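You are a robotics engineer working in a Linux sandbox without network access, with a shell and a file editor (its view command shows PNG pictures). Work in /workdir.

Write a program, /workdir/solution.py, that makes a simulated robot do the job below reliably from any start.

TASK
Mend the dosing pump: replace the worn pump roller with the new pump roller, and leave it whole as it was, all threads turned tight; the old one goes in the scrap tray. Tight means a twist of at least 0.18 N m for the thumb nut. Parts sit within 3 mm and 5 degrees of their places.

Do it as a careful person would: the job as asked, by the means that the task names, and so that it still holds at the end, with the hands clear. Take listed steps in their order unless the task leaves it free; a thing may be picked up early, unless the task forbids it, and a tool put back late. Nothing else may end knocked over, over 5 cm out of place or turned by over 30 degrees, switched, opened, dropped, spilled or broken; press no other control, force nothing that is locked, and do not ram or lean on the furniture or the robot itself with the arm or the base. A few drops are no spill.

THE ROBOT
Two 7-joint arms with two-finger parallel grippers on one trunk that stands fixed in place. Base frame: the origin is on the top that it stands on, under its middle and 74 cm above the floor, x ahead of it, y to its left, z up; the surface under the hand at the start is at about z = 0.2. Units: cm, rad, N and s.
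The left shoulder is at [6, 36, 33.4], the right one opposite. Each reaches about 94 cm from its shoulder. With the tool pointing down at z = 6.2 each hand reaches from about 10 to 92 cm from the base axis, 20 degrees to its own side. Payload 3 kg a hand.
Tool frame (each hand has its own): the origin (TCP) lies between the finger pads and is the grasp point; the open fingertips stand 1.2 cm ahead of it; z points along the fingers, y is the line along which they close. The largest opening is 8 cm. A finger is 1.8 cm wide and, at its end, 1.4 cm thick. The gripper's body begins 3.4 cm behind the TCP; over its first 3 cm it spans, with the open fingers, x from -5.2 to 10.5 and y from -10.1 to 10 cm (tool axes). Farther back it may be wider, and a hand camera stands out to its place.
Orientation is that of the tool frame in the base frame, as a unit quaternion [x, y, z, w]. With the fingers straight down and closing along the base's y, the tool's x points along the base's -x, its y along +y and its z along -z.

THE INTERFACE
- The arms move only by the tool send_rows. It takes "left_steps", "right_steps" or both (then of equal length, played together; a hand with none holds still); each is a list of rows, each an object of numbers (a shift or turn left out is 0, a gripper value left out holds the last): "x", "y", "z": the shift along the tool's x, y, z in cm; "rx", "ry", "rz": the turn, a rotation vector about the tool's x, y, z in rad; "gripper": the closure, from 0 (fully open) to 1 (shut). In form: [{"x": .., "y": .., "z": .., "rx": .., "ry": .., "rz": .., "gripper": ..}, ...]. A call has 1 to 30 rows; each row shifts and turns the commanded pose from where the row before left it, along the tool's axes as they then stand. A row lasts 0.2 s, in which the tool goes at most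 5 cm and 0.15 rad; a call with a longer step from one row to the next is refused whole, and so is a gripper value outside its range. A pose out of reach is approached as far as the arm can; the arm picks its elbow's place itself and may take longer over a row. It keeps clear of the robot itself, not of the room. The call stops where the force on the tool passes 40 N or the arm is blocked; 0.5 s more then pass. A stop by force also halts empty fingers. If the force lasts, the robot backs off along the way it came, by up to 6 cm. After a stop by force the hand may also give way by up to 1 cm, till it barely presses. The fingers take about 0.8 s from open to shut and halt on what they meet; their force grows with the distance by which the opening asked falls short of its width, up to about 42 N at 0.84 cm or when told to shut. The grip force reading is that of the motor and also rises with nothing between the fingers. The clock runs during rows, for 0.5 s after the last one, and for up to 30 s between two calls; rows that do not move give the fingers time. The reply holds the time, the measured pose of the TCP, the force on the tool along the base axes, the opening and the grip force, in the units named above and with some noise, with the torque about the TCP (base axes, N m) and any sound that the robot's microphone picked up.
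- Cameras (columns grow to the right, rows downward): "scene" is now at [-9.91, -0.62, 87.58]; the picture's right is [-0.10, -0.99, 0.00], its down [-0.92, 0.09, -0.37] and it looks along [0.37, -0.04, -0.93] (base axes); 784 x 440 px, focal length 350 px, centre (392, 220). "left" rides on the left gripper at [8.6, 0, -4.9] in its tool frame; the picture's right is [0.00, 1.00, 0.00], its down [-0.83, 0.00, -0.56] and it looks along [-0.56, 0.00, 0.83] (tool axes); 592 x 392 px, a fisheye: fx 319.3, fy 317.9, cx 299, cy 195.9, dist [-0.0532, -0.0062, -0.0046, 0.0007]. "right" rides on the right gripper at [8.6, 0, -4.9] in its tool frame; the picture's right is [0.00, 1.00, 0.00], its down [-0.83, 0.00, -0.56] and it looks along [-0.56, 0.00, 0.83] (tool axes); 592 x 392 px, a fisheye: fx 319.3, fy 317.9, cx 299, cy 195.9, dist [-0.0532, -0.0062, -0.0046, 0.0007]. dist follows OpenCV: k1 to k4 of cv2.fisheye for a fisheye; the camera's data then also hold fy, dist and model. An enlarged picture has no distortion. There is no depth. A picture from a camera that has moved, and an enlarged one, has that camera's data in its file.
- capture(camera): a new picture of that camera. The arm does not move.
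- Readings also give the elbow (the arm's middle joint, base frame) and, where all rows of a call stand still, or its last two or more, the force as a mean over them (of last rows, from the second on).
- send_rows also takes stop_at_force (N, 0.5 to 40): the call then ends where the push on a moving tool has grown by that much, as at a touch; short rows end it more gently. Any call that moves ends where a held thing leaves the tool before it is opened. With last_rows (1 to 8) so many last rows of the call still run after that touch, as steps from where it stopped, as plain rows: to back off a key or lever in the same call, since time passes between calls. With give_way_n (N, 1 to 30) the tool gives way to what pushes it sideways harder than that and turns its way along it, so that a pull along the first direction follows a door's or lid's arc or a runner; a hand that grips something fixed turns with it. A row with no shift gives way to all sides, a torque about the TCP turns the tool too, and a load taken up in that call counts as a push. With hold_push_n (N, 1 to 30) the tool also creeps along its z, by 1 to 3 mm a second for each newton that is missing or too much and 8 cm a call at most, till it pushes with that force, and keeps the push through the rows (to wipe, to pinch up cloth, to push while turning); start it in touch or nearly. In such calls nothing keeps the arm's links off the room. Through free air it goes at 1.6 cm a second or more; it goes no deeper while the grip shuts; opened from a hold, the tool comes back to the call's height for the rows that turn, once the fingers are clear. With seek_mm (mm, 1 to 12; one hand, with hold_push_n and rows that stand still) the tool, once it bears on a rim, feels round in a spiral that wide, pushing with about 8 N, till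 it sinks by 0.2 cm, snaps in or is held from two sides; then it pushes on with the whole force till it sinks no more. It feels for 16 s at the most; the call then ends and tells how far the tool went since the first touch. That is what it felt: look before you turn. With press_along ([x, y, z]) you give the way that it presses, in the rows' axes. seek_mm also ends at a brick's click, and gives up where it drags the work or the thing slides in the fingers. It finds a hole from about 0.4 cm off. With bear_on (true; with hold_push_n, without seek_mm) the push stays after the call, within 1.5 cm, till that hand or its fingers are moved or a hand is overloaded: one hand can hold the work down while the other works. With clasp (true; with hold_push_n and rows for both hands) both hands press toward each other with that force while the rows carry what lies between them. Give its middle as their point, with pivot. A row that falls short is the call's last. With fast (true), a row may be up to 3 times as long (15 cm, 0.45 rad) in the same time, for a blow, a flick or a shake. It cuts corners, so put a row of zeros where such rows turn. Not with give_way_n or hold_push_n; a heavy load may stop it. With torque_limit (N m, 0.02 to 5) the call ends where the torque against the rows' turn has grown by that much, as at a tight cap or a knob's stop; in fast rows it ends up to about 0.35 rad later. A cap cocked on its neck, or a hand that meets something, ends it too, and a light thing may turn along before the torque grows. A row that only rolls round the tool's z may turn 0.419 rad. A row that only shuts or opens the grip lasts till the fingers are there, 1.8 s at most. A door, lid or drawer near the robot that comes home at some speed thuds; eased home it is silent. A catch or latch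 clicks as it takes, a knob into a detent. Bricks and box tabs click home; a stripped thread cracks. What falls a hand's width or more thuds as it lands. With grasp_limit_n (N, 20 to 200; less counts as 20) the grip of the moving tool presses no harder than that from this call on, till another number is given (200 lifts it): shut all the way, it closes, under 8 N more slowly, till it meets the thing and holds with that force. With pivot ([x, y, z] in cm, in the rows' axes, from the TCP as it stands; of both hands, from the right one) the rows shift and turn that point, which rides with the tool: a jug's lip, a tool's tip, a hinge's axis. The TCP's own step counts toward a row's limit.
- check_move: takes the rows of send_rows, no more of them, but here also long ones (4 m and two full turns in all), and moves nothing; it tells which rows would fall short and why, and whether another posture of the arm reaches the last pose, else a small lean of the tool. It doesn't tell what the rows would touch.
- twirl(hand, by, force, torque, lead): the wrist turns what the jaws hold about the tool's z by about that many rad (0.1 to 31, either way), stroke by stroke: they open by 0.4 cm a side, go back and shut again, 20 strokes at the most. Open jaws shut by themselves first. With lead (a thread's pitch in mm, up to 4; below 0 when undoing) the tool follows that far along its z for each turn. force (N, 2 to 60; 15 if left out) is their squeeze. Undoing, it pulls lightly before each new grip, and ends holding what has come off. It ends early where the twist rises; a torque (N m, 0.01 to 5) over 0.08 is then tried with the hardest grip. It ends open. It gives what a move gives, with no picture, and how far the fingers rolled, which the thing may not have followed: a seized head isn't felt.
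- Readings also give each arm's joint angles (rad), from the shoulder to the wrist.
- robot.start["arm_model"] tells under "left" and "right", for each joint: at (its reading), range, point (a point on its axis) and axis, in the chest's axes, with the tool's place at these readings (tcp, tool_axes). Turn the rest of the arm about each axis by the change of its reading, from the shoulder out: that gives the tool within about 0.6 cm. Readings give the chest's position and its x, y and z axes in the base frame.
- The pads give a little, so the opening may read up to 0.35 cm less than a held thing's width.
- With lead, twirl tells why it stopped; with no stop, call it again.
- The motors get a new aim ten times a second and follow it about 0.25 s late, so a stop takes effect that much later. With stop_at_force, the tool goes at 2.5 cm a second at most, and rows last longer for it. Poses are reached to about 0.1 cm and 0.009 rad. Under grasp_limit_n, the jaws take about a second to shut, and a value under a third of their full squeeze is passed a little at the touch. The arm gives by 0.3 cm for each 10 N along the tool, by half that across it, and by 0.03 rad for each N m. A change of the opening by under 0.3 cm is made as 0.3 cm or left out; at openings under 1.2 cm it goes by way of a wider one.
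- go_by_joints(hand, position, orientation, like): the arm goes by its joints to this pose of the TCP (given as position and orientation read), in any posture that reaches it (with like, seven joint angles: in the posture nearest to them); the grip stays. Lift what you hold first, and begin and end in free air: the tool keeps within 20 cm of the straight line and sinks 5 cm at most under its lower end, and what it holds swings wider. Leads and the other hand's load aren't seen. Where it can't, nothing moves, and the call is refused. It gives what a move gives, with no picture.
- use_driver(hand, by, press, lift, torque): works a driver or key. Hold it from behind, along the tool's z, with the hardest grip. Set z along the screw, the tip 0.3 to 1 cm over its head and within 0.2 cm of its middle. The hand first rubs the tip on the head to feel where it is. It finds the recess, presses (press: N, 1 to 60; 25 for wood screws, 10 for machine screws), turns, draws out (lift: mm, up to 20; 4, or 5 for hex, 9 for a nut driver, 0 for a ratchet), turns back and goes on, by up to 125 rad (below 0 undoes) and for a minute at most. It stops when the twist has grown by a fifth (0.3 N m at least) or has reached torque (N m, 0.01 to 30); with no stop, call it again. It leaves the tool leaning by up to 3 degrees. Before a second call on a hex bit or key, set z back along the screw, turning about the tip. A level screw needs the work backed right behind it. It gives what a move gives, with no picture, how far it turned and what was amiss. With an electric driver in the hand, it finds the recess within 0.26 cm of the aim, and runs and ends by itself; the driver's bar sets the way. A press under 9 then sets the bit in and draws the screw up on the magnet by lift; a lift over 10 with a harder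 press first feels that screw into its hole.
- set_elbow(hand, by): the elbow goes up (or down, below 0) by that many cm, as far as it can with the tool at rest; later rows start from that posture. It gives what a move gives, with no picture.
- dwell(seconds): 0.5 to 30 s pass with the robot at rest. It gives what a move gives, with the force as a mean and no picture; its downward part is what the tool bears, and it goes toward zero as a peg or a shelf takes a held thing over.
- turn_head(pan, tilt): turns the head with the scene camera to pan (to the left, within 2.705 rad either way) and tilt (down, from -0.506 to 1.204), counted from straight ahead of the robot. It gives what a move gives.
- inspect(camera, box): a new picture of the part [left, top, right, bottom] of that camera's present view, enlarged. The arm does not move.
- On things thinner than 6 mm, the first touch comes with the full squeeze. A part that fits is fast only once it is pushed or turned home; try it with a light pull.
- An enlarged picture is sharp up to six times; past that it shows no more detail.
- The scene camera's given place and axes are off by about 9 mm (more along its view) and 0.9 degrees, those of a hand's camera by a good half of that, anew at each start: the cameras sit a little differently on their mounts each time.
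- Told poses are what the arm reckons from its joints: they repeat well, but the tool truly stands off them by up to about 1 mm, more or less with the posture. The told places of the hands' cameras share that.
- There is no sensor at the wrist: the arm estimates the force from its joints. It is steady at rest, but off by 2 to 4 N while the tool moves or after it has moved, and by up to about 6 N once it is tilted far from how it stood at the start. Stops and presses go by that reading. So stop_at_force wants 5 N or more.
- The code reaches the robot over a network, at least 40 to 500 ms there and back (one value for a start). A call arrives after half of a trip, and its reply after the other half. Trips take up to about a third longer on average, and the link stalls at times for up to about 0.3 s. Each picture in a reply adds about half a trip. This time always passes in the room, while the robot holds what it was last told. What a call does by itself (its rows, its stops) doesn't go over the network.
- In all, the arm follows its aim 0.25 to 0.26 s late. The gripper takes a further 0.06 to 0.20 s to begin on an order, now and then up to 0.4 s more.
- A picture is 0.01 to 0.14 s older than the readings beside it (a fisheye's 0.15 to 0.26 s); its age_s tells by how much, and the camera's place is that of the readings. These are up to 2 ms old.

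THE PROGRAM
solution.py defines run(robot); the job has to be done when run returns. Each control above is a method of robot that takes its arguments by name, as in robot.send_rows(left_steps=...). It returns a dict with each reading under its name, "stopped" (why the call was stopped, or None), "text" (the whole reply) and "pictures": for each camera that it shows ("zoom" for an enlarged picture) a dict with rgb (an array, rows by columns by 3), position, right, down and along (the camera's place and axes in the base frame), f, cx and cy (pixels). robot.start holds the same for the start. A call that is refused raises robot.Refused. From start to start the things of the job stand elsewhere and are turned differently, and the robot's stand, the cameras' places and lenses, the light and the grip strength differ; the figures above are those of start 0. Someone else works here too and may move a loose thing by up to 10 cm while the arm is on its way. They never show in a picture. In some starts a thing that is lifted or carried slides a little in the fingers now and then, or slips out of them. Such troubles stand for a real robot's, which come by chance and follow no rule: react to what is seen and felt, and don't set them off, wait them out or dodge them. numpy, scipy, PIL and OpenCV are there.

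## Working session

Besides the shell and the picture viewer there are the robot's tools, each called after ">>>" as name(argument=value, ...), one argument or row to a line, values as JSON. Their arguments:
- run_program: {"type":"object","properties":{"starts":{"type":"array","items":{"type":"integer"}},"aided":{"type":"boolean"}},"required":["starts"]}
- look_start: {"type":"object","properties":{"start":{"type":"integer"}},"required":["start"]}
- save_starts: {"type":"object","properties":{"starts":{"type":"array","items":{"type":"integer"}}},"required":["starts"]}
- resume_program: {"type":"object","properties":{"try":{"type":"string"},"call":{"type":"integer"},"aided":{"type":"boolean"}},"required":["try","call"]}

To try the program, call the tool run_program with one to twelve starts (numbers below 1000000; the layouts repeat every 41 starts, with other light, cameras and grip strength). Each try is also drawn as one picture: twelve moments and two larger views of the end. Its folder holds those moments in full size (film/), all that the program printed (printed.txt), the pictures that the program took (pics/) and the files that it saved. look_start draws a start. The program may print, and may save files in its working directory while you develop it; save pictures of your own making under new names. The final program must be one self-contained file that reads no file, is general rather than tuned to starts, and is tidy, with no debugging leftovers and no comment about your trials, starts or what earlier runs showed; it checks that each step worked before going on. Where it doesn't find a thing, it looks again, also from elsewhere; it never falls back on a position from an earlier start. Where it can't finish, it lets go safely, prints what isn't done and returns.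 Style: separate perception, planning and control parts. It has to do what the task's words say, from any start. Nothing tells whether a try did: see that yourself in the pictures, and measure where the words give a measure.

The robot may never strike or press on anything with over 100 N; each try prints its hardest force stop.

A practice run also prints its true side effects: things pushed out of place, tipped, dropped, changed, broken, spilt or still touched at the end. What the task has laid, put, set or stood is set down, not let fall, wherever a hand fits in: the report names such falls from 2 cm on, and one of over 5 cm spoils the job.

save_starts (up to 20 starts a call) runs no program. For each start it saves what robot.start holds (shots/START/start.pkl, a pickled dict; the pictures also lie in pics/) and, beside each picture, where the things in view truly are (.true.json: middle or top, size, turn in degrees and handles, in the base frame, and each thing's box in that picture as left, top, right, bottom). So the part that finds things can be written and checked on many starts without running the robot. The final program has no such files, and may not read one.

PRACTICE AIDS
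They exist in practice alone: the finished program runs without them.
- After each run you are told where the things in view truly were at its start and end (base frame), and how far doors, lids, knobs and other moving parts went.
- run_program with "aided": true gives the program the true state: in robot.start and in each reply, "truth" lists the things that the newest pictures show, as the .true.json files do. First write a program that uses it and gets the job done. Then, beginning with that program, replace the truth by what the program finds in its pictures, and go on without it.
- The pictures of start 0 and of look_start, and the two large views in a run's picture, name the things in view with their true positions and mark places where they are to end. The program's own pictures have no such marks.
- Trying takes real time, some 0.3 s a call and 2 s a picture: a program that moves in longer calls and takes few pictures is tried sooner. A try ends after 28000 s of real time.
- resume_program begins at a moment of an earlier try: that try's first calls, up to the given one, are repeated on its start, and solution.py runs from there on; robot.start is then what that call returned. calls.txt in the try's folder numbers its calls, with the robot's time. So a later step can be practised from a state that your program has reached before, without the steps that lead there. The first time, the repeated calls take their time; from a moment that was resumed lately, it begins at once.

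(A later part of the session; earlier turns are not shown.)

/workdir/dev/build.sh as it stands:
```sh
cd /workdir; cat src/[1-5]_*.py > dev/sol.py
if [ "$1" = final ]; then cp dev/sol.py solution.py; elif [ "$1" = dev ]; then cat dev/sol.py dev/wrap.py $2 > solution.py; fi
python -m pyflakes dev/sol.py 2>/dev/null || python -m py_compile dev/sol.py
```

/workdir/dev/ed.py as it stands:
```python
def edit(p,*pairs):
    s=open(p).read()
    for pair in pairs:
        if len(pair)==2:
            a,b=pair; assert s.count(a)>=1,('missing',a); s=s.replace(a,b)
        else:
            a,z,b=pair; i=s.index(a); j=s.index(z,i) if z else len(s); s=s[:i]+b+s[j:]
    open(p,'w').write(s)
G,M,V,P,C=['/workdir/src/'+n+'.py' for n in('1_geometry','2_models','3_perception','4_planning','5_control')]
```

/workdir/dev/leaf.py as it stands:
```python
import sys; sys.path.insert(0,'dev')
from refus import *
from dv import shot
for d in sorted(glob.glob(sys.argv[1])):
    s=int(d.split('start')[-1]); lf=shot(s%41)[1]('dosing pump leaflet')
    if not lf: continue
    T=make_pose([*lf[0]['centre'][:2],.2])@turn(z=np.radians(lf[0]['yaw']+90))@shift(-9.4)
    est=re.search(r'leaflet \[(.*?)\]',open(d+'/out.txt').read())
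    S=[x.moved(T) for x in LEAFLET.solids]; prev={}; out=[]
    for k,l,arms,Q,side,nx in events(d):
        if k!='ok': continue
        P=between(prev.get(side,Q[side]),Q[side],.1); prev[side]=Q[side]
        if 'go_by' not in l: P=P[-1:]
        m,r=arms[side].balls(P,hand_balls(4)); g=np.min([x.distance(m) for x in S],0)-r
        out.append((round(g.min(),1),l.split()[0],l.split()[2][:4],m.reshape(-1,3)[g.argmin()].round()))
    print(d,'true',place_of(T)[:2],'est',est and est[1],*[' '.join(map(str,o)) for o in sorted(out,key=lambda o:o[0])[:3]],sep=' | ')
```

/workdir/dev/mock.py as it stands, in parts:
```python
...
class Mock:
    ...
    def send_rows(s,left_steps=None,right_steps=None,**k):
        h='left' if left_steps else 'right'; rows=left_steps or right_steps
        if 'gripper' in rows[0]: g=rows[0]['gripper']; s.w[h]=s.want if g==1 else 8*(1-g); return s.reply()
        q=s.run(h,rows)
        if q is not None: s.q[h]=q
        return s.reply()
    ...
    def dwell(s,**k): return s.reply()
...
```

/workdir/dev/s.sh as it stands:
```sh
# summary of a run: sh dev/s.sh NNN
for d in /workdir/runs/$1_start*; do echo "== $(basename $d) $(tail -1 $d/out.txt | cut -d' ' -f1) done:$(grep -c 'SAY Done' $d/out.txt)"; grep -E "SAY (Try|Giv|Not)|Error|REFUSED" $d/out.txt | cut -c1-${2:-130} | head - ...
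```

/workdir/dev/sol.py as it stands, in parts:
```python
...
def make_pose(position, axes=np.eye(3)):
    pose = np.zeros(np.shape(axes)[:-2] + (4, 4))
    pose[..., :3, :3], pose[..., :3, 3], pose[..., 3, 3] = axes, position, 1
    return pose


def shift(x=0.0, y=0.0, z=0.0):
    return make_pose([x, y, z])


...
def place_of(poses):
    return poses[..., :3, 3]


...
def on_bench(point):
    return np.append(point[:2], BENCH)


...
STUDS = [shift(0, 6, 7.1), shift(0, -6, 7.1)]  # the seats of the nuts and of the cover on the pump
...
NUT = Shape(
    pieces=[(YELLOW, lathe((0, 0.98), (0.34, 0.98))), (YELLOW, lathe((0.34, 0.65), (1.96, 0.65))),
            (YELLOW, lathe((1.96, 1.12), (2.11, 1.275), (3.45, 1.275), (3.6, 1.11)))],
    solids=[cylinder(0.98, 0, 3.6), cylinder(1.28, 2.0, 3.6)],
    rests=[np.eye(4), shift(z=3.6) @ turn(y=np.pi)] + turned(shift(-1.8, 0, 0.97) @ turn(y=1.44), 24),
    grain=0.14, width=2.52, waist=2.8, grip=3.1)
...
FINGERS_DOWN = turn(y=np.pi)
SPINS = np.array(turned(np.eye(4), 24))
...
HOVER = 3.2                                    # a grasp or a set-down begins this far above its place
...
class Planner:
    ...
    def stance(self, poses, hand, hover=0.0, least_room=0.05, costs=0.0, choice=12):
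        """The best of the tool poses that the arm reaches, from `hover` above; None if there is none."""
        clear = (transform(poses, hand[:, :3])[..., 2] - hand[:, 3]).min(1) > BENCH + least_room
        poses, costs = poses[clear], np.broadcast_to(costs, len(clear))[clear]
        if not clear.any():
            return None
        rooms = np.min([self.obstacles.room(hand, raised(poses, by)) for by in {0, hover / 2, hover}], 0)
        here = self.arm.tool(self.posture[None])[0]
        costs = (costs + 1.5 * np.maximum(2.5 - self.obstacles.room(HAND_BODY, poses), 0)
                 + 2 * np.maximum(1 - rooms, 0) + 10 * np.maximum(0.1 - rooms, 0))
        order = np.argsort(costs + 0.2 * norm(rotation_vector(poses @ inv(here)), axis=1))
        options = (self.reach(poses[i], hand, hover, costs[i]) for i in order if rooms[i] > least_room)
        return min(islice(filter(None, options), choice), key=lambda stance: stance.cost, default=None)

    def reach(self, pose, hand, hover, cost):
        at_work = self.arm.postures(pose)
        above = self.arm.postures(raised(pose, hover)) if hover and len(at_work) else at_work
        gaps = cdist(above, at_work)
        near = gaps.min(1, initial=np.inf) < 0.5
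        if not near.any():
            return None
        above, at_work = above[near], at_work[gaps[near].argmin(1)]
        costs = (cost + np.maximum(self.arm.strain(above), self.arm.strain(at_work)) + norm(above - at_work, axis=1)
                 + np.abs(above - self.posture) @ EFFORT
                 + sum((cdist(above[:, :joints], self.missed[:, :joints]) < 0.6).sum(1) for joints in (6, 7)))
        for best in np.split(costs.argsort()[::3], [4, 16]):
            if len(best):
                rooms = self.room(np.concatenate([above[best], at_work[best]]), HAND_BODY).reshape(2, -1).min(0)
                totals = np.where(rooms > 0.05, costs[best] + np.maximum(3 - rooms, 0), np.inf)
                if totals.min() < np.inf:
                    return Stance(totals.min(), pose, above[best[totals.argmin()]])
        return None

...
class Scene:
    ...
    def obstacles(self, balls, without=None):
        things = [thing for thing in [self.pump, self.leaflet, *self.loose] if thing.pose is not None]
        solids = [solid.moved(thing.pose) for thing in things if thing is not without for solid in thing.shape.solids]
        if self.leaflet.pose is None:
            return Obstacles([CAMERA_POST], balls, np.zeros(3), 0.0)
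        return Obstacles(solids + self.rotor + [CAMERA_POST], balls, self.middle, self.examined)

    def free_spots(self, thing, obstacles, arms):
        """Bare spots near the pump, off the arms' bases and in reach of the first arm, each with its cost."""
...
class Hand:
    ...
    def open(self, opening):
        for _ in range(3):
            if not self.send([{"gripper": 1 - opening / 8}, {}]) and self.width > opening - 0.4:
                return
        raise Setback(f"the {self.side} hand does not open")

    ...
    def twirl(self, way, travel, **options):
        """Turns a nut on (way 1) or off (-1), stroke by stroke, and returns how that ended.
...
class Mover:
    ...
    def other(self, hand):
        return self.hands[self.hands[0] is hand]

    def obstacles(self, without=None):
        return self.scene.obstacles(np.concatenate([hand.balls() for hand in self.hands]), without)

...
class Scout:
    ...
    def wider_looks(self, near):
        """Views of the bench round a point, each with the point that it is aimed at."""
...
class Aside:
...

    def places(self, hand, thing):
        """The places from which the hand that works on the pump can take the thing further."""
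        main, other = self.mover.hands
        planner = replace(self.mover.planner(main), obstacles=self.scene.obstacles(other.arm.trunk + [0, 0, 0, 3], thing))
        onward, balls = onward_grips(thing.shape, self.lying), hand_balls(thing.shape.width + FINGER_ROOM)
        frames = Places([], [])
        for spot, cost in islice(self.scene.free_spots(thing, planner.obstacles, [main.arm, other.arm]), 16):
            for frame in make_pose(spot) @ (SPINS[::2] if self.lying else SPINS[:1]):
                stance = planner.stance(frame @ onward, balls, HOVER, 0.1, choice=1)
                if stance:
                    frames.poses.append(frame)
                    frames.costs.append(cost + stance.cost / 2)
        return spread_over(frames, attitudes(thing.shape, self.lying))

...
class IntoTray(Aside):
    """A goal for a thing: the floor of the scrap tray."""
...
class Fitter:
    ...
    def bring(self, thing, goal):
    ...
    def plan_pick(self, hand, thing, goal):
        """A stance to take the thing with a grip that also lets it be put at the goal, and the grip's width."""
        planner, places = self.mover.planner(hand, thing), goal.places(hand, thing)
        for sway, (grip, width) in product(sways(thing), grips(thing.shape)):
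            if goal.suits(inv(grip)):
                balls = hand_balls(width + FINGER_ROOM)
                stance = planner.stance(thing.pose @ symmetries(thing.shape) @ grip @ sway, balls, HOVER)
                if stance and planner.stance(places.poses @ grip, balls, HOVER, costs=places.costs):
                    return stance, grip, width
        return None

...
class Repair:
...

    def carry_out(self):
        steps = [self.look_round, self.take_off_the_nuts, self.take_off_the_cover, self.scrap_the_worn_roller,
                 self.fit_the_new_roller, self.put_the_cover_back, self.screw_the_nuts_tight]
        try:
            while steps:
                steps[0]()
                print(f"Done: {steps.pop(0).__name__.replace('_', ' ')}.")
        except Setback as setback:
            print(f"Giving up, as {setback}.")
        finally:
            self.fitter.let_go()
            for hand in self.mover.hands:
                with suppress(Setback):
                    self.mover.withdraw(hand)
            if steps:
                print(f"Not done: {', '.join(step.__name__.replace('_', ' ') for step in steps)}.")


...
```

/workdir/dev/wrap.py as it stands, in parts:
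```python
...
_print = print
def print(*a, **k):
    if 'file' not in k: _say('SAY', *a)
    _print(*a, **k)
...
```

>>> run_program(
  starts=[4,27,12,14,26,29],
  aided=true,
)

```text
start 4: the program ran to its end; ended at 1320 s after 630 calls; force stops 0; side effects: none; picture: runs/016_start4/film.png
truly, at the start (base frame, cm): pump roller middle [19.1, 62.6, 1.1], turned -137.0 degrees; pump roller middle [32.1, 43.6, 6.9], turned -90.0 degrees; pump roller middle [32.1, 47.4, 6.9], turned -90.0 degrees; pump cover middle [31.0, 45.5, 8.6], turned -90.0 degrees; thumb nut middle [31.0, 51.5, 9.1], turned -90.0 degrees; thumb nut middle [31.0, 39.5, 9.1], turned -90.0 degrees; worn pump roller middle [28.8, 45.5, 6.9], turned -90.0 degrees; doser scrap top [28.3, 26.5, 0.6], turned -66.0 degrees; wash arm middle [48.5, 3.8, 1.5], turned -90.0 degrees; dosing pump leaflet middle [54.5, 49.1, 13.5], turned -90.0 degrees; spray arms leaflet middle [62.9, -13.0, 13.5], turned -90.0 degrees; wash jet middle [41.7, 1.0, 1.1], turned -90.0 degrees; drive jet middle [41.7, 6.5, 1.1], turned -90.0 degrees; wash jet middle [41.7, -4.5, 1.1], turned -90.0 degrees; flushing cap middle [41.7, 12.0, 1.0], turned -90.0 degrees; flushing cap middle [34.2, 9.5, 1.0], turned -90.0 degrees
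truly, at the end (base frame, cm): pump roller middle [28.8, 45.5, 6.9], turned 170.0 degrees; pump roller middle [32.1, 43.6, 6.9], turned -90.0 degrees; pump roller middle [32.1, 47.4, 6.9], turned -90.0 degrees; pump cover middle [30.9, 45.5, 8.6], turned -90.0 degrees; thumb nut middle [31.0, 51.5, 9.1], turned -134.0 degrees; thumb nut middle [31.0, 39.5, 9.1], turned 11.0 degrees; worn pump roller middle [28.4, 26.3, 1.7], turned -66.0 degrees; doser scrap top [28.3, 26.5, 0.6], turned -66.0 degrees; dosing pump leaflet middle [54.5, 49.1, 13.5], turned -90.0 degrees; onion end middle [85.0, 49.2, 15.9], turned -70.0 degrees; coffee cup middle [86.2, 31.1, 17.3], turned -20.0 degrees; dinner plate middle [88.5, 51.5, 15.2], turned -50.0 degrees; carrot end middle [90.9, 48.2, 15.8], turned -79.0 degrees
Done: look round.
Done: take off the nuts.
Done: take off the cover.
Done: scrap the worn roller.
Done: fit the new roller.
Done: put the cover back.
Done: screw the nuts tight.

start 27: the program ran to its end; ended at 1620 s after 644 calls; force stops 0; side effects: none; picture: runs/016_start27/film.png
truly, at the start (base frame, cm): pump roller middle [21.4, 53.3, 1.1], turned 36.0 degrees; pump roller middle [32.1, 33.6, 6.9], turned -90.0 degrees; pump roller middle [32.1, 37.4, 6.9], turned -90.0 degrees; pump cover middle [31.0, 35.5, 8.6], turned -90.0 degrees; thumb nut middle [31.0, 41.5, 9.1], turned -90.0 degrees; thumb nut middle [31.0, 29.5, 9.1], turned -90.0 degrees; worn pump roller middle [28.8, 35.5, 6.9], turned -90.0 degrees; doser scrap top [31.9, 19.9, 0.6], turned -79.0 degrees; cutlery cup middle [83.0, -7.5, 20.3], turned -90.0 degrees; saucer middle [84.0, 8.0, 14.9], turned -90.0 degrees; cutlery cup middle [83.0, -19.5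, 20.3], turned -90.0 degrees; spray arms leaflet middle [62.9, -23.0, 13.5], turned -90.0 degrees; wash arm middle [48.5, -6.2, 1.5], turned -90.0 degrees; coffee cup middle [86.2, 21.1, 17.3], turned -20.0 degrees; dosing pump leaflet middle [58.8, 34.5, 13.5], turned -88.0 degrees; wine glass middle [96.0, -4.7, 23.0], turned -90.0 degrees
truly, at the end (base frame, cm): pump roller middle [28.8, 35.5, 6.9], turned 45.0 degrees; pump roller middle [32.1, 33.6, 6.9], turned -90.0 degrees; pump roller middle [32.1, 37.4, 6.9], turned -90.0 degrees; pump cover middle [31.0, 35.5, 8.6], turned -90.0 degrees; thumb nut middle [31.0, 41.5, 9.1], turned 124.0 degrees; thumb nut middle [31.0, 29.5, 9.1], turned 32.0 degrees; worn pump roller middle [31.9, 20.0, 1.7], turned 10.0 degrees; doser scrap top [31.9, 19.9, 0.6], turned -79.0 degrees; dosing pump leaflet middle [58.8, 34.5, 13.5], turned -88.0 degrees; coffee cup middle [86.2, 21.1, 17.3], turned -20.0 degrees; saucer middle [84.0, 8.0, 14.9], turned -90.0 degrees; onion end middle [85.1, 39.1, 15.9], turned -70.0 degrees
Done: look round.
Done: take off the nuts.
Done: take off the cover.
Done: scrap the worn roller.
Done: fit the new roller.
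Done: put the cover back.
Done: screw the nuts tight.

start 12: the program ran to its end; ended at 1337 s after 609 calls; force stops 0; side effects: none; picture: runs/016_start12/film.png
truly, at the start (base frame, cm): pump roller middle [29.1, 36.8, 1.3], turned 1.0 degrees; pump roller middle [32.1, 13.6, 6.9], turned -90.0 degrees; pump roller middle [32.1, 17.4, 6.9], turned -90.0 degrees; pump cover middle [31.0, 15.5, 8.6], turned -90.0 degrees; thumb nut middle [31.0, 21.5, 9.1], turned -90.0 degrees; thumb nut middle [31.0, 9.5, 9.1], turned -90.0 degrees; worn pump roller middle [28.8, 15.5, 6.9], turned -90.0 degrees; doser scrap top [29.2, -1.0, 0.6], turned -109.0 degrees; dosing pump leaflet middle [57.5, 18.3, 13.5], turned -91.0 degrees; coffee cup middle [86.2, 1.1, 17.3], turned -20.0 degrees; saucer middle [84.0, -12.0, 14.9], turned -90.0 degrees; onion end middle [85.0, 19.1, 15.9], turned -70.0 degrees; flushing cap middle [41.7, -18.0, 1.0], turned -90.0 degrees; cutlery cup middle [83.0, -27.5, 20.3], turned -90.0 degrees; dinner plate middle [88.5, 21.5, 15.2], turned -50.0 degrees; carrot end middle [90.9, 18.2, 15.8], turned -79.0 degrees
truly, at the end (base frame, cm): pump roller middle [28.9, 15.5, 6.9], turned 0.0 degrees; pump roller middle [32.1, 13.6, 6.9], turned -90.0 degrees; pump roller middle [32.1, 17.4, 6.9], turned -90.0 degrees; pump cover middle [31.0, 15.4, 8.6], turned -90.0 degrees; thumb nut middle [31.0, 21.5, 9.1], turned 61.0 degrees; thumb nut middle [31.0, 9.5, 9.1], turned 77.0 degrees; worn pump roller middle [29.1, -0.9, 1.7], turned -166.0 degrees; doser scrap top [29.2, -1.0, 0.6], turned -109.0 degrees; scrap tray middle [29.2, -1.0, 1.3], turned -109.0 degrees; dosing pump leaflet middle [57.5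, 18.3, 13.5], turned -91.0 degrees
Done: look round.
Done: take off the nuts.
Done: take off the cover.
Done: scrap the worn roller.
Trying again, as the new roller is no longer where it was.
Done: fit the new roller.
Done: put the cover back.
Done: screw the nuts tight.

start 14: the program ran to its end; ended at 1166 s after 571 calls; force stops 0; side effects: none; picture: runs/016_start14/film.png
truly, at the start (base frame, cm): pump roller middle [26.6, 35.8, 1.3], turned 118.0 degrees; pump roller middle [32.1, 13.6, 6.9], turned -90.0 degrees; pump roller middle [32.1, 17.4, 6.9], turned -90.0 degrees; pump cover middle [31.0, 15.5, 8.6], turned -90.0 degrees; thumb nut middle [31.0, 21.5, 9.1], turned -90.0 degrees; thumb nut middle [31.0, 9.5, 9.1], turned -90.0 degrees; worn pump roller middle [28.8, 15.5, 6.9], turned -90.0 degrees; doser scrap top [35.2, -6.7, 0.6], turned -68.0 degrees; dosing pump leaflet middle [58.2, 17.5, 13.5], turned -87.0 degrees; coffee cup middle [86.2, 1.1, 17.3], turned -20.0 degrees; saucer middle [84.0, -12.0, 14.9], turned -90.0 degrees; onion end middle [85.0, 19.1, 15.9], turned -70.0 degrees; scrap tray middle [35.2, -6.7, 1.3], turned -68.0 degrees; flushing cap middle [41.7, -18.0, 1.0], turned -90.0 degrees; cutlery cup middle [83.0, -27.5, 20.3], turned -90.0 degrees; dinner plate middle [88.5, 21.5, 15.2], turned -50.0 degrees
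truly, at the end (base frame, cm): pump roller middle [28.9, 15.5, 6.9], turned 120.0 degrees; pump roller middle [32.1, 13.6, 6.9], turned -90.0 degrees; pump roller middle [32.1, 17.4, 6.9], turned -90.0 degrees; pump cover middle [31.0, 15.5, 8.6], turned -90.0 degrees; thumb nut middle [31.0, 21.5, 9.1], turned 60.0 degrees; thumb nut middle [31.0, 9.5, 9.1], turned -21.0 degrees; worn pump roller middle [35.0, -6.7, 1.7], turned -29.0 degrees; doser scrap top [35.2, -6.7, 0.6], turned -68.0 degrees; scrap tray middle [35.2, -6.7, 1.3], turned -68.0 degrees; dosing pump leaflet middle [58.2, 17.5, 13.5], turned -87.0 degrees
Done: look round.
Done: take off the nuts.
Done: take off the cover.
Done: scrap the worn roller.
Done: fit the new roller.
Done: put the cover back.
Done: screw the nuts tight.

start 26: the program ran to its end; ended at 1368 s after 635 calls; force stops 0; side effects: none; picture: runs/016_start26/film.png
truly, at the start (base frame, cm): pump roller middle [13.4, 23.3, 1.1], turned -174.0 degrees; pump roller middle [27.1, 8.6, 6.9], turned -90.0 degrees; pump roller middle [27.1, 12.4, 6.9], turned -90.0 degrees; pump cover middle [26.0, 10.5, 8.6], turned -90.0 degrees; thumb nut middle [26.0, 16.5, 9.1], turned -90.0 degrees; thumb nut middle [26.0, 4.5, 9.1], turned -90.0 degrees; worn pump roller middle [23.8, 10.5, 6.9], turned -90.0 degrees; doser scrap top [17.0, -7.5, 0.6], turned -120.0 degrees; dosing pump leaflet middle [48.1, 16.2, 13.5], turned -76.0 degrees; onion end middle [80.0, 14.1, 15.9], turned -70.0 degrees; coffee cup middle [81.2, -3.9, 17.3], turned -20.0 degrees; dinner plate middle [83.5, 16.5, 15.2], turned -50.0 degrees; cabbage stalk middle [83.0, 19.0, 16.0], turned -90.0 degrees; carrot end middle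 [85.9, 13.2, 15.8], turned -79.0 degrees; saucer middle [79.0, -17.0, 14.9], turned -90.0 degrees; flushing cap middle [36.7, -23.0, 1.0], turned -90.0 degrees
truly, at the end (base frame, cm): pump roller middle [23.8, 10.5, 6.9], turned -52.0 degrees; pump roller middle [27.1, 8.6, 6.9], turned -90.0 degrees; pump roller middle [27.1, 12.4, 6.9], turned -90.0 degrees; pump cover middle [26.0, 10.5, 8.6], turned -90.0 degrees; thumb nut middle [26.0, 16.5, 9.1], turned -115.0 degrees; thumb nut middle [26.0, 4.5, 9.1], turned -107.0 degrees; worn pump roller middle [16.7, -7.4, 1.7], turned 134.0 degrees; doser scrap top [17.0, -7.5, 0.6], turned -120.0 degrees; dosing pump leaflet middle [48.1, 16.2, 13.5], turned -76.0 degrees; scrap tray middle [16.9, -7.5, 1.3], turned -120.0 degrees
Done: look round.
Done: take off the nuts.
Trying again, as the cover has slipped out of the fingers.
Done: take off the cover.
Done: scrap the worn roller.
Done: fit the new roller.
Done: put the cover back.
Done: screw the nuts tight.

start 29: the program ran to its end; ended at 1243 s after 556 calls; force stops 0; side effects: none; picture: runs/016_start29/film.png
truly, at the start (base frame, cm): pump roller middle [31.0, 31.7, 1.3], turned 159.0 degrees; pump roller middle [32.1, 13.6, 6.9], turned -90.0 degrees; pump roller middle [32.1, 17.4, 6.9], turned -90.0 degrees; pump cover middle [31.0, 15.5, 8.6], turned -90.0 degrees; thumb nut middle [31.0, 21.5, 9.1], turned -90.0 degrees; thumb nut middle [31.0, 9.5, 9.1], turned -90.0 degrees; worn pump roller middle [28.8, 15.5, 6.9], turned -90.0 degrees; doser scrap top [19.4, 3.3, 0.5], turned -55.0 degrees; dosing pump leaflet middle [49.4, 21.0, 13.5], turned -92.0 degrees; flushing cap middle [41.7, -18.0, 1.0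], turned -90.0 degrees; coffee cup middle [86.2, 1.1, 17.3], turned -20.0 degrees; saucer middle [84.0, -12.0, 14.9], turned -90.0 degrees; drive jet middle [41.7, -23.5, 1.1], turned -90.0 degrees; flushing cap middle [34.2, -20.5, 1.0], turned -90.0 degrees; onion end middle [85.0, 19.2, 15.9], turned -70.0 degrees; wash arm middle [48.5, -26.2, 1.5], turned -90.0 degrees
truly, at the end (base frame, cm): pump roller middle [28.8, 15.5, 6.9], turned 130.0 degrees; pump roller middle [32.1, 13.6, 6.9], turned -90.0 degrees; pump roller middle [32.1, 17.4, 6.9], turned -90.0 degrees; pump cover middle [31.0, 15.5, 8.6], turned -90.0 degrees; thumb nut middle [31.0, 21.5, 9.1], turned 138.0 degrees; thumb nut middle [31.0, 9.5, 9.1], turned -32.0 degrees; worn pump roller middle [19.2, 3.3, 1.6], turned -7.0 degrees; doser scrap top [19.4, 3.3, 0.5], turned -55.0 degrees; dosing pump leaflet middle [49.4, 21.0, 13.5], turned -92.0 degrees; scrap tray middle [19.4, 3.3, 1.2], turned -55.0 degrees
Done: look round.
Done: take off the nuts.
Done: take off the cover.
Done: scrap the worn roller.
Done: fit the new roller.
Done: put the cover back.
Done: screw the nuts tight.
```

```bash
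cd /workdir; grep -E "twirl" runs/016_start4/out.txt | sed -E "s/ +/ /g; s/'force': 25, //; s/Mz [-0-9.]+ //; s/, 'lead[^}]*//" | cut -c1-190 | awk 'NR<=16 || NR>=42'; python dev/leaf.py 'runs/016*'; sh dev/s.sh 016 100 4; for r in runs/016*; do grep twirl $r/out.txt | grep STOP | sed -E 's/.*\] +(-?[0-9.]+) STOP/\1/' | cut -c1-30 | tr '\n' ';'; echo; done
```

```text
[142] .98 twirl l 0 {'by': -3.88} [31.04 51.43 10.43] F [-1. -0.5 -0.6] w 3.92 q [ 0.49 0.46 -1.26 2.61 -2.25 -0.57 0.75] -3.875 
[157] .101 twirl l 0 {'by': -3.19} [31.02 51.46 10.5 ] F [ 0.3 1.3 -0.3] w 3.86 q [ 0.5 0.47 -1.27 2.61 -2.24 -0.58 0.54] -3.194 
[171] .104 twirl l 0 {'by': -3.14} [31.04 51.42 10.53] F [-0.2 0.3 -0.5] w 3.86 q [ 0.49 0.45 -1.26 2.6 -2.26 -0.57 0.52] -3.142 
[186] .107 twirl l 0 {'by': -3.2} [31.11 51.5 10.62] F [-0.5 0.3 -0.9] w 3.86 q [ 0.49 0.46 -1.26 2.6 -2.26 -0.57 0.56] -3.211 
[201] .110 twirl l 0 {'by': -3.2} [31.02 51.45 10.64] F [-0.6 0. 0.1] w 3.89 q [ 0.49 0.46 -1.26 2.6 -2.27 -0.58 0.56] -3.194 
[217] .114 twirl l 0 {'by': -3.21} [31.03 51.45 10.68] F [-0.2 -0.4 0.3] w 3.89 q [ 0.5 0.46 -1.27 2.6 -2.26 -0.58 0.55] -3.211 
[232] .117 twirl l 0 {'by': -3.19} [31.01 51.47 10.72] F [ 0.1 0.1 -0.5] w 3.92 q [ 0.49 0.45 -1.26 2.6 -2.28 -0.57 0.57] -3.194 
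[247] .120 twirl l 0 {'by': -3.23} [31.02 51.45 10.79] F [ 1.2 0.1 -0.6] w 3.92 q [ 0.49 0.44 -1.25 2.59 -2.29 -0.57 0.6 ] -3.229 
[262] .123 twirl l 0 {'by': -3.23} [31.01 51.46 10.86] F [-0.7 -0.3 -0.2] w 3.89 q [ 0.49 0.44 -1.25 2.59 -2.3 -0.57 0.58] -3.229 
[277] .126 twirl l 0 {'by': -3.23} [31. 51.47 10.9 ] F [-0.5 0.4 -1.4] w 3.86 q [ 0.5 0.44 -1.27 2.6 -2.29 -0.57 0.56] -3.229 
[292] .129 twirl l 0 {'by': -3.21} [31.03 51.47 10.97] F [-0.5 -0.5 0.6] w 3.86 q [ 0.51 0.44 -1.27 2.6 -2.29 -0.57 0.57] -3.211 
[305] .132 twirl l 0 {'by': -3.18} [30.97 51.52 11.47] F [-0.3 0.3 -0.7] w 2.49 q [ 0.51 0.41 -1.28 2.59 -2.33 -0.57 0.57] -3.176 STOP it has come off its thread and is still held 
[382] .177 twirl l 0 {'by': -3.53} [30.98 39.56 10.48] F [ 0.1 -0.8 -1.2] w 3.98 q [ 1.1 0.47 -1.49 2.77 -2.12 -0.57 0.72] -3.526 
[396] .180 twirl l 0 {'by': -2.97} [31.02 39.57 10.45] F [-1. -0.3 -1.5] w 3.89 q [ 1.1 0.48 -1.49 2.77 -2.12 -0.57 0.32] -2.967 
[412] .184 twirl l 0 {'by': -2.99} [30.99 39.52 10.61] F [0. 1. 0.2] w 3.92 q [ 1.1 0.48 -1.49 2.77 -2.13 -0.58 0.37] -3.002 
[426] .187 twirl l 0 {'by': -2.97} [31. 39.48 10.65] F [-0.3 -0.1 -1.2] w 3.86 q [ 1.11 0.47 -1.49 2.77 -2.14 -0.57 0.35] -2.967 
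[1157] .579 twirl l 0 {'by': 3.05} [30.97 39.51 11.11] F [-0.9 -1. -0.4] w 3.89 q [ 0.59 0.13 -0.82 2.65 -2.88 -0.4 -1.96] 3.037 
[1170] .582 twirl l 0 {'by': 3.03} [30.97 39.59 11.2 ] F [-1. -0.7 -0.7] w 3.89 q [ 0.58 0.14 -0.81 2.65 -2.88 -0.41 -1.96] 3.037 
[1183] .586 twirl l 0 {'by': 3.03} [31.07 39.6 11.06] F [-2.2 -1.3 0.5] w 3.89 q [ 0.56 0.14 -0.8 2.65 -2.87 -0.41 -1.95] 3.037 
[1196] .590 twirl l 0 {'by': 3.03} [31. 39.56 11.06] F [ 0.2 -0.5 0.5] w 3.86 q [ 0.55 0.14 -0.78 2.65 -2.88 -0.41 -1.95] 3.037 
[1210] .594 twirl l 0 {'by': 3.03} [30.98 39.58 11.07] F [-1.3 -1.9 -1.3] w 3.86 q [ 0.57 0.14 -0.8 2.65 -2.87 -0.41 -1.95] 3.019 
[1222] .597 twirl l 0 {'by': 3.02} [30.98 39.55 11.01] F [-1.5 -1.2 0. ] w 3.86 q [ 0.52 0.14 -0.75 2.65 -2.88 -0.41 -1.94] 3.019 
[1235] .600 twirl l 0 {'by': 3.03} [31. 39.57 10.99] F [-1.5 -1.1 -0.4] w 3.89 q [ 0.54 0.14 -0.77 2.65 -2.88 -0.41 -1.95] 3.037 
[1249] .605 twirl l 0 {'by': 3.05} [30.93 39.67 10.97] F [-0.5 0.1 0.2] w 3.89 q [ 0.53 0.14 -0.77 2.65 -2.87 -0.4 -1.99] 3.054 
[1262] .608 twirl l 0 {'by': 3.05} [31. 39.57 10.89] F [-1.4 -1.3 -1.4] w 3.86 q [ 0.5 0.14 -0.73 2.65 -2.88 -0.4 -1.96] 3.037 
[1292] .611 twirl l 0 {'by': 3.02} [30.98 39.56 10.77] F [-0.8 -0.8 -1.5] w 3.86 q [ 0.54 0.14 -0.77 2.65 -2.87 -0.39 -1.67] 2.496 STOP the twist at the wrist rose to the torque asked for 
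runs/016_start12 | true | [48.1  18.46] | est | 48.33 17.71  0.2  | 2.8 [108] go_b [60. 18. 30.] | 3.0 [918] send [47. 32. 10.] | 3.0 [919] send [47. 32. 10.]
runs/016_start14 | true | [48.81 17.01] | est | 48.97 17.04  0.2  | 3.2 [305] send [46. 33. 10.] | 3.2 [306] send [46. 33. 10.] | 3.9 [301] send [47. 33. 12.]
runs/016_start26 | true | [38.98 13.93] | est | 39.14 13.66  0.2  | 2.2 [784] send [42. -4.  6.] | 2.2 [786] send [42. -4.  6.] | 2.9 [334] send [40.  4.  8.]
runs/016_start27 | true | [49.41 34.17] | est | 49.76 33.59  0.2  | 2.8 [111] go_b [55. 42. 18.] | 2.9 [113] go_b [56. 49. 21.] | 2.9 [418] send [48. 53. 10.]
runs/016_start29 | true | [40.01 21.33] | est | 39.87 21.15  0.2  | 2.4 [721] send [39. 28.  7.] | 2.5 [719] send [39. 28.  8.] | 2.5 [720] send [39. 28.  8.]
runs/016_start4 | true | [45.1 49.1] | est | 45.15 47.61  0.2  | 2.2 [1314] go_b [58. 45. 29.] | 2.2 [1316] go_b [58. 45. 29.] | 3.1 [581] send [44. 56.  8.]
== 016_start12 [1337] done:7
[758] SAY Trying again, as the new roller is no longer where it was.
== 016_start14 [1166] done:7
== 016_start26 [1368] done:7
[630] SAY Trying again, as the cover has slipped out of the fingers.
== 016_start27 [1620] done:7
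[816]    REFUSED go_by_joints it found no way there; nothing moved {'hand': 'left', 'position': [28.
[1030]    REFUSED go_by_joints it found no way there; nothing moved {'hand': 'left', 'position': [42
[1109]    REFUSED go_by_joints it found no way there; nothing moved {'hand': 'left', 'position': [38
== 016_start29 [1243] done:7
== 016_start4 [1320] done:7
[35]    REFUSED go_by_joints it found no way there; nothing moved {'hand': 'left', 'position': [33.8
[44]    REFUSED go_by_joints it found no way there; nothing moved {'hand': 'left', 'position': [33.8
[50]    REFUSED go_by_joints it found no way there; nothing moved {'hand': 'left', 'position': [33.7
[109]    REFUSED go_by_joints it found no way there; nothing moved {'hand': 'left', 'position': [31.
-3.386 it has come off its thr;-3.386 it has come off its thr;0.035 the twist at the wrist r;2.67 the twist at the wrist ro;
-3.403 it has come off its thr;-3.386 it has come off its thr;3.089 the twist at the wrist r;2.81 the twist at the wrist ro;
-3.403 it has come off its thr;-3.473 it has come off its thr;2.635 the twist at the wrist r;1.484 the twist at the wrist r;
-3.037 it has come off its thr;-3.054 it has come off its thr;2.286 the twist at the wrist r;0.035 the twist at the wrist r;
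-3.403 it has come off its thr;-3.386 it has come off its thr;2.653 the twist at the wrist r;2.635 the twist at the wrist r;
-3.176 it has come off its thr;-3.037 it has come off its thr;0.716 the twist at the wrist r;2.496 the twist at the wrist r;
```

View /workdir/runs/016_start26/film.png

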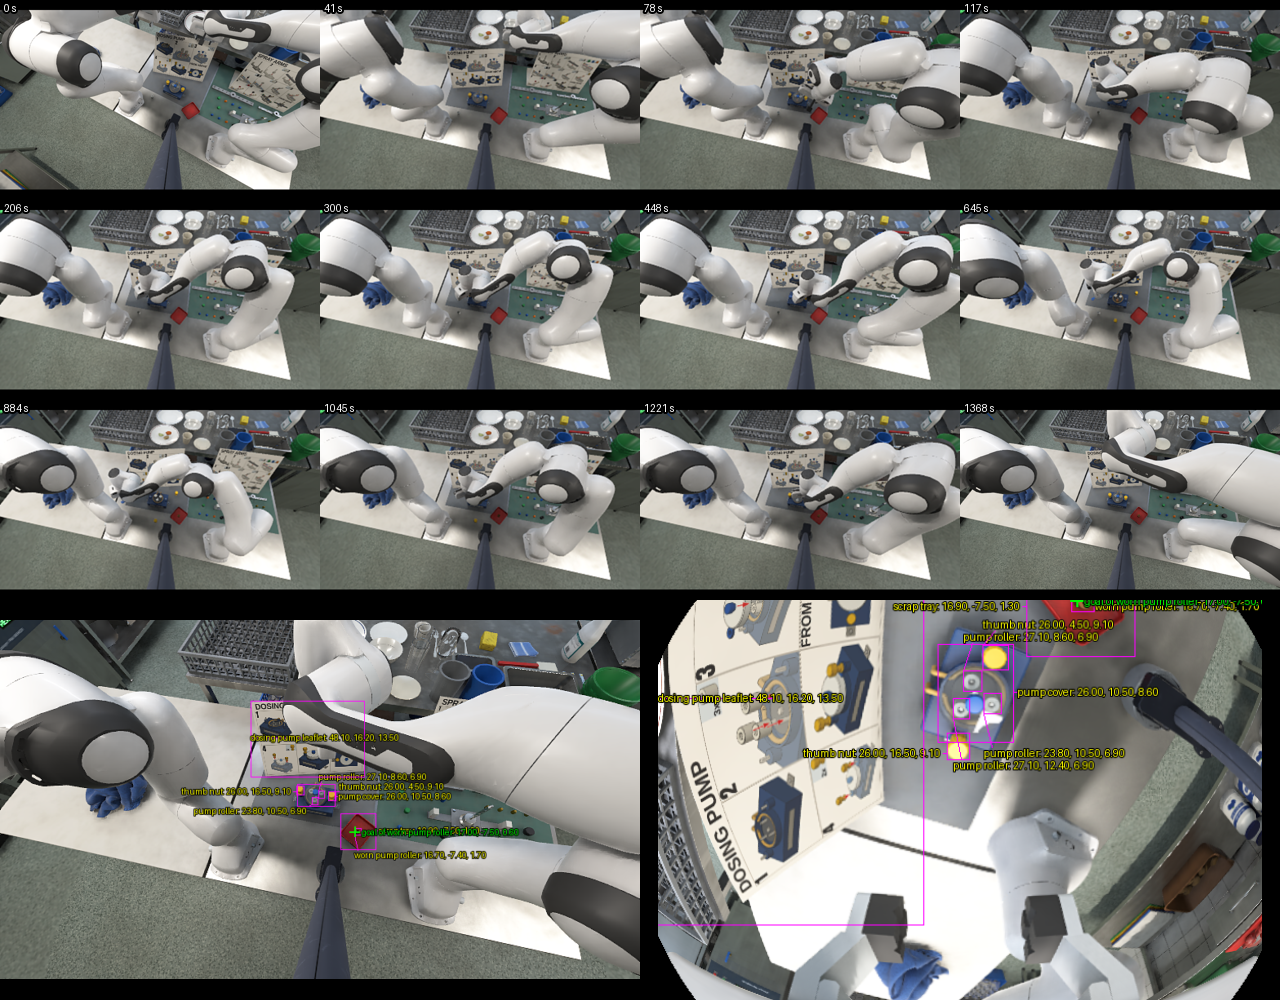

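```bash
cd /workdir && grep -B4 "0.035 STOP" runs/016_start12/out.txt | cut -c1-200; grep -n twirl runs/016_start12/calls.txt | sed -n 30,40p | cut -c1-150; cat > dev/extra.py <<'E'
def _main(robot):
    r = robot.r
    def show(tag, x):
        t = r.capture(camera='right')['truth']; t = t['things'] if isinstance(t, dict) else t
        _print(tag, x['right_moment'], x['right_width'], x['stopped'], x.get('fingers rolled'), x.get('sound'), [(n['centre'], n['yaw']) for n in t if n['name'] == 'thumb nut' and n['centre'][2] > 5])
    show('start', r.dwell(seconds=0.5))
    show('closed', r.send_rows(right_steps=[{'gripper': 1}, {}], grasp_limit_n=200))
    for i in range(8):
        x = r.send_rows(right_steps=[{'rz': 0.012}, {}, {}]); show(f'roll {i}', x)
        if abs(x['right_moment'][2]) > 0.4: break
    show('open', r.send_rows(right_steps=[{'gripper': 0.5}, {}]))
    for i in range(2): show('twirl', r.twirl(hand='right', by=1.0, force=25, lead=1, torque=0.3))
E
sh dev/build.sh dev dev/extra.py
```

```text
[1078]    .515 send_rows r 1 {'stop_at_force': 12.0} [30.94 21.44 10.49] F [0.3 0.4 0.1] Mz 0.03 w 3.89 q [ 0.42  0.76  0.81  1.87 -0.76  0.86 -2.32]   
[1097]    .516 twirl r 0 {'by': 3.4, 'force': 25, 'lead': 1.0, 'torque': 0.3} [31.01 21.48 10.4 ] F [-0.7 -2.   1. ] Mz -0.01 w 3.91 q [ 0.85  0.58  0.32  1.91 -0.29  0.69  0.3 ] 3.403  
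[1100]    .517 send_rows r 12 {} [31.02 21.44 10.43] F [1.8 0.1 0.4] Mz -0.03 w 3.91 q [ 0.41  0.77  0.83  1.88 -0.77  0.85 -2.37]   
[1101]    .518 send_rows r 1 {'stop_at_force': 12.0} [31.01 21.44 10.43] F [1.9 0.1 0.5] Mz -0.03 w 3.91 q [ 0.41  0.77  0.83  1.88 -0.77  0.85 -2.37]   
[1114]    .519 twirl r 0 {'by': 3.45, 'force': 25, 'lead': 1.0, 'torque': 0.3} [30.97 21.46 10.36] F [ 2.6  1.3 -1.1] Mz 0.05 w 3.86 q [ 0.42  0.76  0.81  1.88 -0.74  0.83 -2.25] 0.035 STOP the twist 
497:497 1018.6 s twirl
501:501 1032.4 s twirl
504:504 1045.5 s twirl
508:508 1059.8 s twirl
511:511 1072.8 s twirl
516:516 1097.0 s twirl
519:519 1113.8 s twirl
562:562 1174.3 s twirl
566:566 1188.3 s twirl
570:570 1202.3 s twirl
575:575 1217.5 s twirl
```

>>> resume_program(
  try="016_start12",
  call=519,
  aided=true,
)

```text
start 12: the program ran to its end; ended at 1147 s after 12 calls; force stops 0; side effects: none; picture: runs/017_start12/film.png
truly, at the start (base frame, cm): pump roller middle [29.1, 36.8, 1.3], turned 1.0 degrees; pump roller middle [32.1, 13.6, 6.9], turned -90.0 degrees; pump roller middle [32.1, 17.4, 6.9], turned -90.0 degrees; pump cover middle [31.0, 15.5, 8.6], turned -90.0 degrees; thumb nut middle [31.0, 21.5, 9.1], turned -90.0 degrees; thumb nut middle [31.0, 9.5, 9.1], turned -90.0 degrees; worn pump roller middle [28.8, 15.5, 6.9], turned -90.0 degrees; doser scrap top [29.2, -1.0, 0.6], turned -109.0 degrees; dosing pump leaflet middle [57.5, 18.3, 13.5], turned -91.0 degrees; coffee cup middle [86.2, 1.1, 17.3], turned -20.0 degrees; saucer middle [84.0, -12.0, 14.9], turned -90.0 degrees; onion end middle [85.0, 19.1, 15.9], turned -70.0 degrees; flushing cap middle [41.7, -18.0, 1.0], turned -90.0 degrees; cutlery cup middle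 [83.0, -27.5, 20.3], turned -90.0 degrees; dinner plate middle [88.5, 21.5, 15.2], turned -50.0 degrees; carrot end middle [90.9, 18.2, 15.8], turned -79.0 degrees
truly, at the end (base frame, cm): pump roller middle [28.9, 15.5, 6.9], turned 0.0 degrees; pump roller middle [32.1, 13.6, 6.9], turned -90.0 degrees; pump roller middle [32.1, 17.4, 6.9], turned -90.0 degrees; pump cover middle [31.0, 15.4, 8.6], turned -90.0 degrees; thumb nut middle [31.0, 21.5, 9.1], turned 61.0 degrees; thumb nut middle [14.5, 11.0, 1.8], turned 56.0 degrees; worn pump roller middle [29.1, -0.9, 1.7], turned -166.0 degrees; doser scrap top [29.2, -1.0, 0.6], turned -109.0 degrees; scrap tray middle [29.2, -1.0, 1.3], turned -109.0 degrees; dosing pump leaflet middle [57.5, 18.3, 13.5], turned -91.0 degrees; wash jet middle [26.7, -18.0, 1.1], turned -90.0 degrees; flushing cap middle [41.7, -18.0, 1.0], turned -90.0 degrees; flushing cap middle [34.2, -20.5, 1.0], turned -90.0 degrees
start [-0.05, 0.17, 0.05] 3.86 None None None [([31.0, 21.5, 9.1], 61.0)]
closed [0.25, 0.32, 0.11] 2.44 None None None [([31.0, 21.5, 9.1], 61.0)]
roll 0 [0.18, 0.32, 0.48] 2.44 None None None [([31.0, 21.5, 9.1], 61.0)]
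open [-0.13, 0.18, 0.06] 4.05 None None None [([31.0, 21.5, 9.1], 61.0)]
twirl [0.04, 0.16, 0.05] 3.86 the twist at the wrist rose to the torque asked for 0.349 None [([31.0, 21.5, 9.1], 61.0)]
twirl [0.1, 0.12, 0.05] 3.86 the twist at the wrist rose to the torque asked for 0.017 None [([31.0, 21.5, 9.1], 61.0)]
```

```bash
cd /workdir && sh dev/build.sh && awk 'length>120{print FILENAME":"FNR": "$0}' src/*.py; python - <<'E'
import ast,collections,re
s=open('/workdir/dev/sol.py').read(); t=ast.parse(s)
names=collections.Counter(re.findall(r'[A-Za-z_]\w*',s))
defs=set()
for n in ast.walk(t):
    if isinstance(n,(ast.FunctionDef,ast.ClassDef)): defs.add(n.name)
    elif isinstance(n,ast.alias): defs.add(n.asname or n.name)
    elif isinstance(n,ast.Name) and isinstance(n.ctx,ast.Store): defs.add(n.id)
    elif isinstance(n,ast.arg): defs.add(n.arg)
    elif isinstance(n,ast.Attribute) and isinstance(n.ctx,ast.Store):
        if len(re.findall(r'\.'+n.attr+r'\b',s))<2: print('attr',n.attr)
print([d for d in defs if names[d]<2])
for f in ast.walk(t):
    if isinstance(f,ast.FunctionDef):
        loads={n.id for n in ast.walk(f) if isinstance(n,ast.Name) and isinstance(n.ctx,ast.Load)}
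        st={n.id for n in ast.walk(f) if isinstance(n,ast.Name) and isinstance(n.ctx,ast.Store)}|{a.arg for a in f.args.args}
        u=st-loads-{'_','self'}
        if u: print(f.name,u)
E
```

```text
src/2_models.py:11:         return np.clip(1.25 - norm((rgb + 2) / (rgb + 2).sum(-1, keepdims=True) - np.float32(shares), axis=-1) / 0.2, 0, 1)
src/3_perception.py:90:         loops.append((*spaced, normals[side], np.full(len(at), shape.colours.index(colour)), np.full(len(at), len(loops))))
src/5_control.py:238:             poses = [self.scene.pump.pose @ stud @ shift(z=NUT.grip + HOVER) @ SPINS[::2] @ FINGERS_DOWN for stud in STUDS]
src/5_control.py:414:         for view, point in self.wider_looks(self.scene.middle if thing.last is None else on_bench(place_of(thing.last))):
src/5_control.py:495:         planner = replace(self.mover.planner(main), obstacles=self.scene.obstacles(other.arm.trunk + [0, 0, 0, 3], thing))
['__post_init__', 'run']
reach {'hand'}
suits {'held'}
places {'hand'}
places {'hand'}
places {'hand'}
```

```bash
cd /workdir/dev && cat > e.py <<'E'
from ed import *
edit(M,
('''        return np.clip(1.25 - norm((rgb + 2) / (rgb + 2).sum(-1, keepdims=True) - np.float32(shares), axis=-1) / 0.2, 0, 1)
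''','''        found = (rgb + 2) / (rgb + 2).sum(-1, keepdims=True)
        return np.clip(1.25 - norm(found - np.float32(shares), axis=-1) / 0.2, 0, 1)
'''))
edit(V,
('''        loops.append((*spaced, normals[side], np.full(len(at), shape.colours.index(colour)), np.full(len(at), len(loops))))
''','''        labels = [np.full(len(at), label) for label in (shape.colours.index(colour), len(loops))]
        loops.append((*spaced, normals[side], *labels))
'''))
edit(P,
('self.reach(poses[i], hand, hover, costs[i])','self.reach(poses[i], hover, costs[i])'),
('''    def reach(self, pose, hand, hover, cost):
''','''    def reach(self, pose, hover, cost):
        """The stance for one tool pose, in the best posture that has room; None if there is none."""
'''))
edit(C,
('''            poses = [self.scene.pump.pose @ stud @ shift(z=NUT.grip + HOVER) @ SPINS[::2] @ FINGERS_DOWN for stud in STUDS]
''','''            over = shift(z=NUT.grip + HOVER) @ SPINS[::2] @ FINGERS_DOWN
            poses = [self.scene.pump.pose @ stud @ over for stud in STUDS]
'''),
('''        for view, point in self.wider_looks(self.scene.middle if thing.last is None else on_bench(place_of(thing.last))):
''','''        near = self.scene.middle if thing.last is None else on_bench(place_of(thing.last))
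        for view, point in self.wider_looks(near):
'''),
('''        planner = replace(self.mover.planner(main), obstacles=self.scene.obstacles(other.arm.trunk + [0, 0, 0, 3], thing))
''','''        obstacles = self.scene.obstacles(other.arm.trunk + [0, 0, 0, 3], thing)
        planner = replace(self.mover.planner(main), obstacles=obstacles)
'''),
('''        for spot, cost in islice(self.scene.free_spots(thing, planner.obstacles, [main.arm, other.arm]), 16):
            for frame in make_pose(spot) @''','''        for point, cost in islice(self.scene.free_spots(thing, obstacles, [main.arm, other.arm]), 16):
            for frame in make_pose(point) @'''),
('def places(self, hand, thing)','def places(self, thing)'),
('goal.places(hand, thing)','goal.places(thing)'),
('''    def carry_out(self):
''','''    def check_the_scrap_tray(self):
        self.fitter.bring(self.scene.worn_roller, IntoTray(self.scout))

    def carry_out(self):
'''),
('self.put_the_cover_back, self.screw_the_nuts_tight]','self.put_the_cover_back, self.screw_the_nuts_tight, self.check_the_scrap_tray]'),
)
E
python e.py && cd .. && awk 'length>120{print FILENAME":"FNR}' src/*.py; sh dev/build.sh dev && OMP_NUM_THREADS=1 python dev/mock.py 9
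```

```text
9 right cpu 27 swings 29 
```

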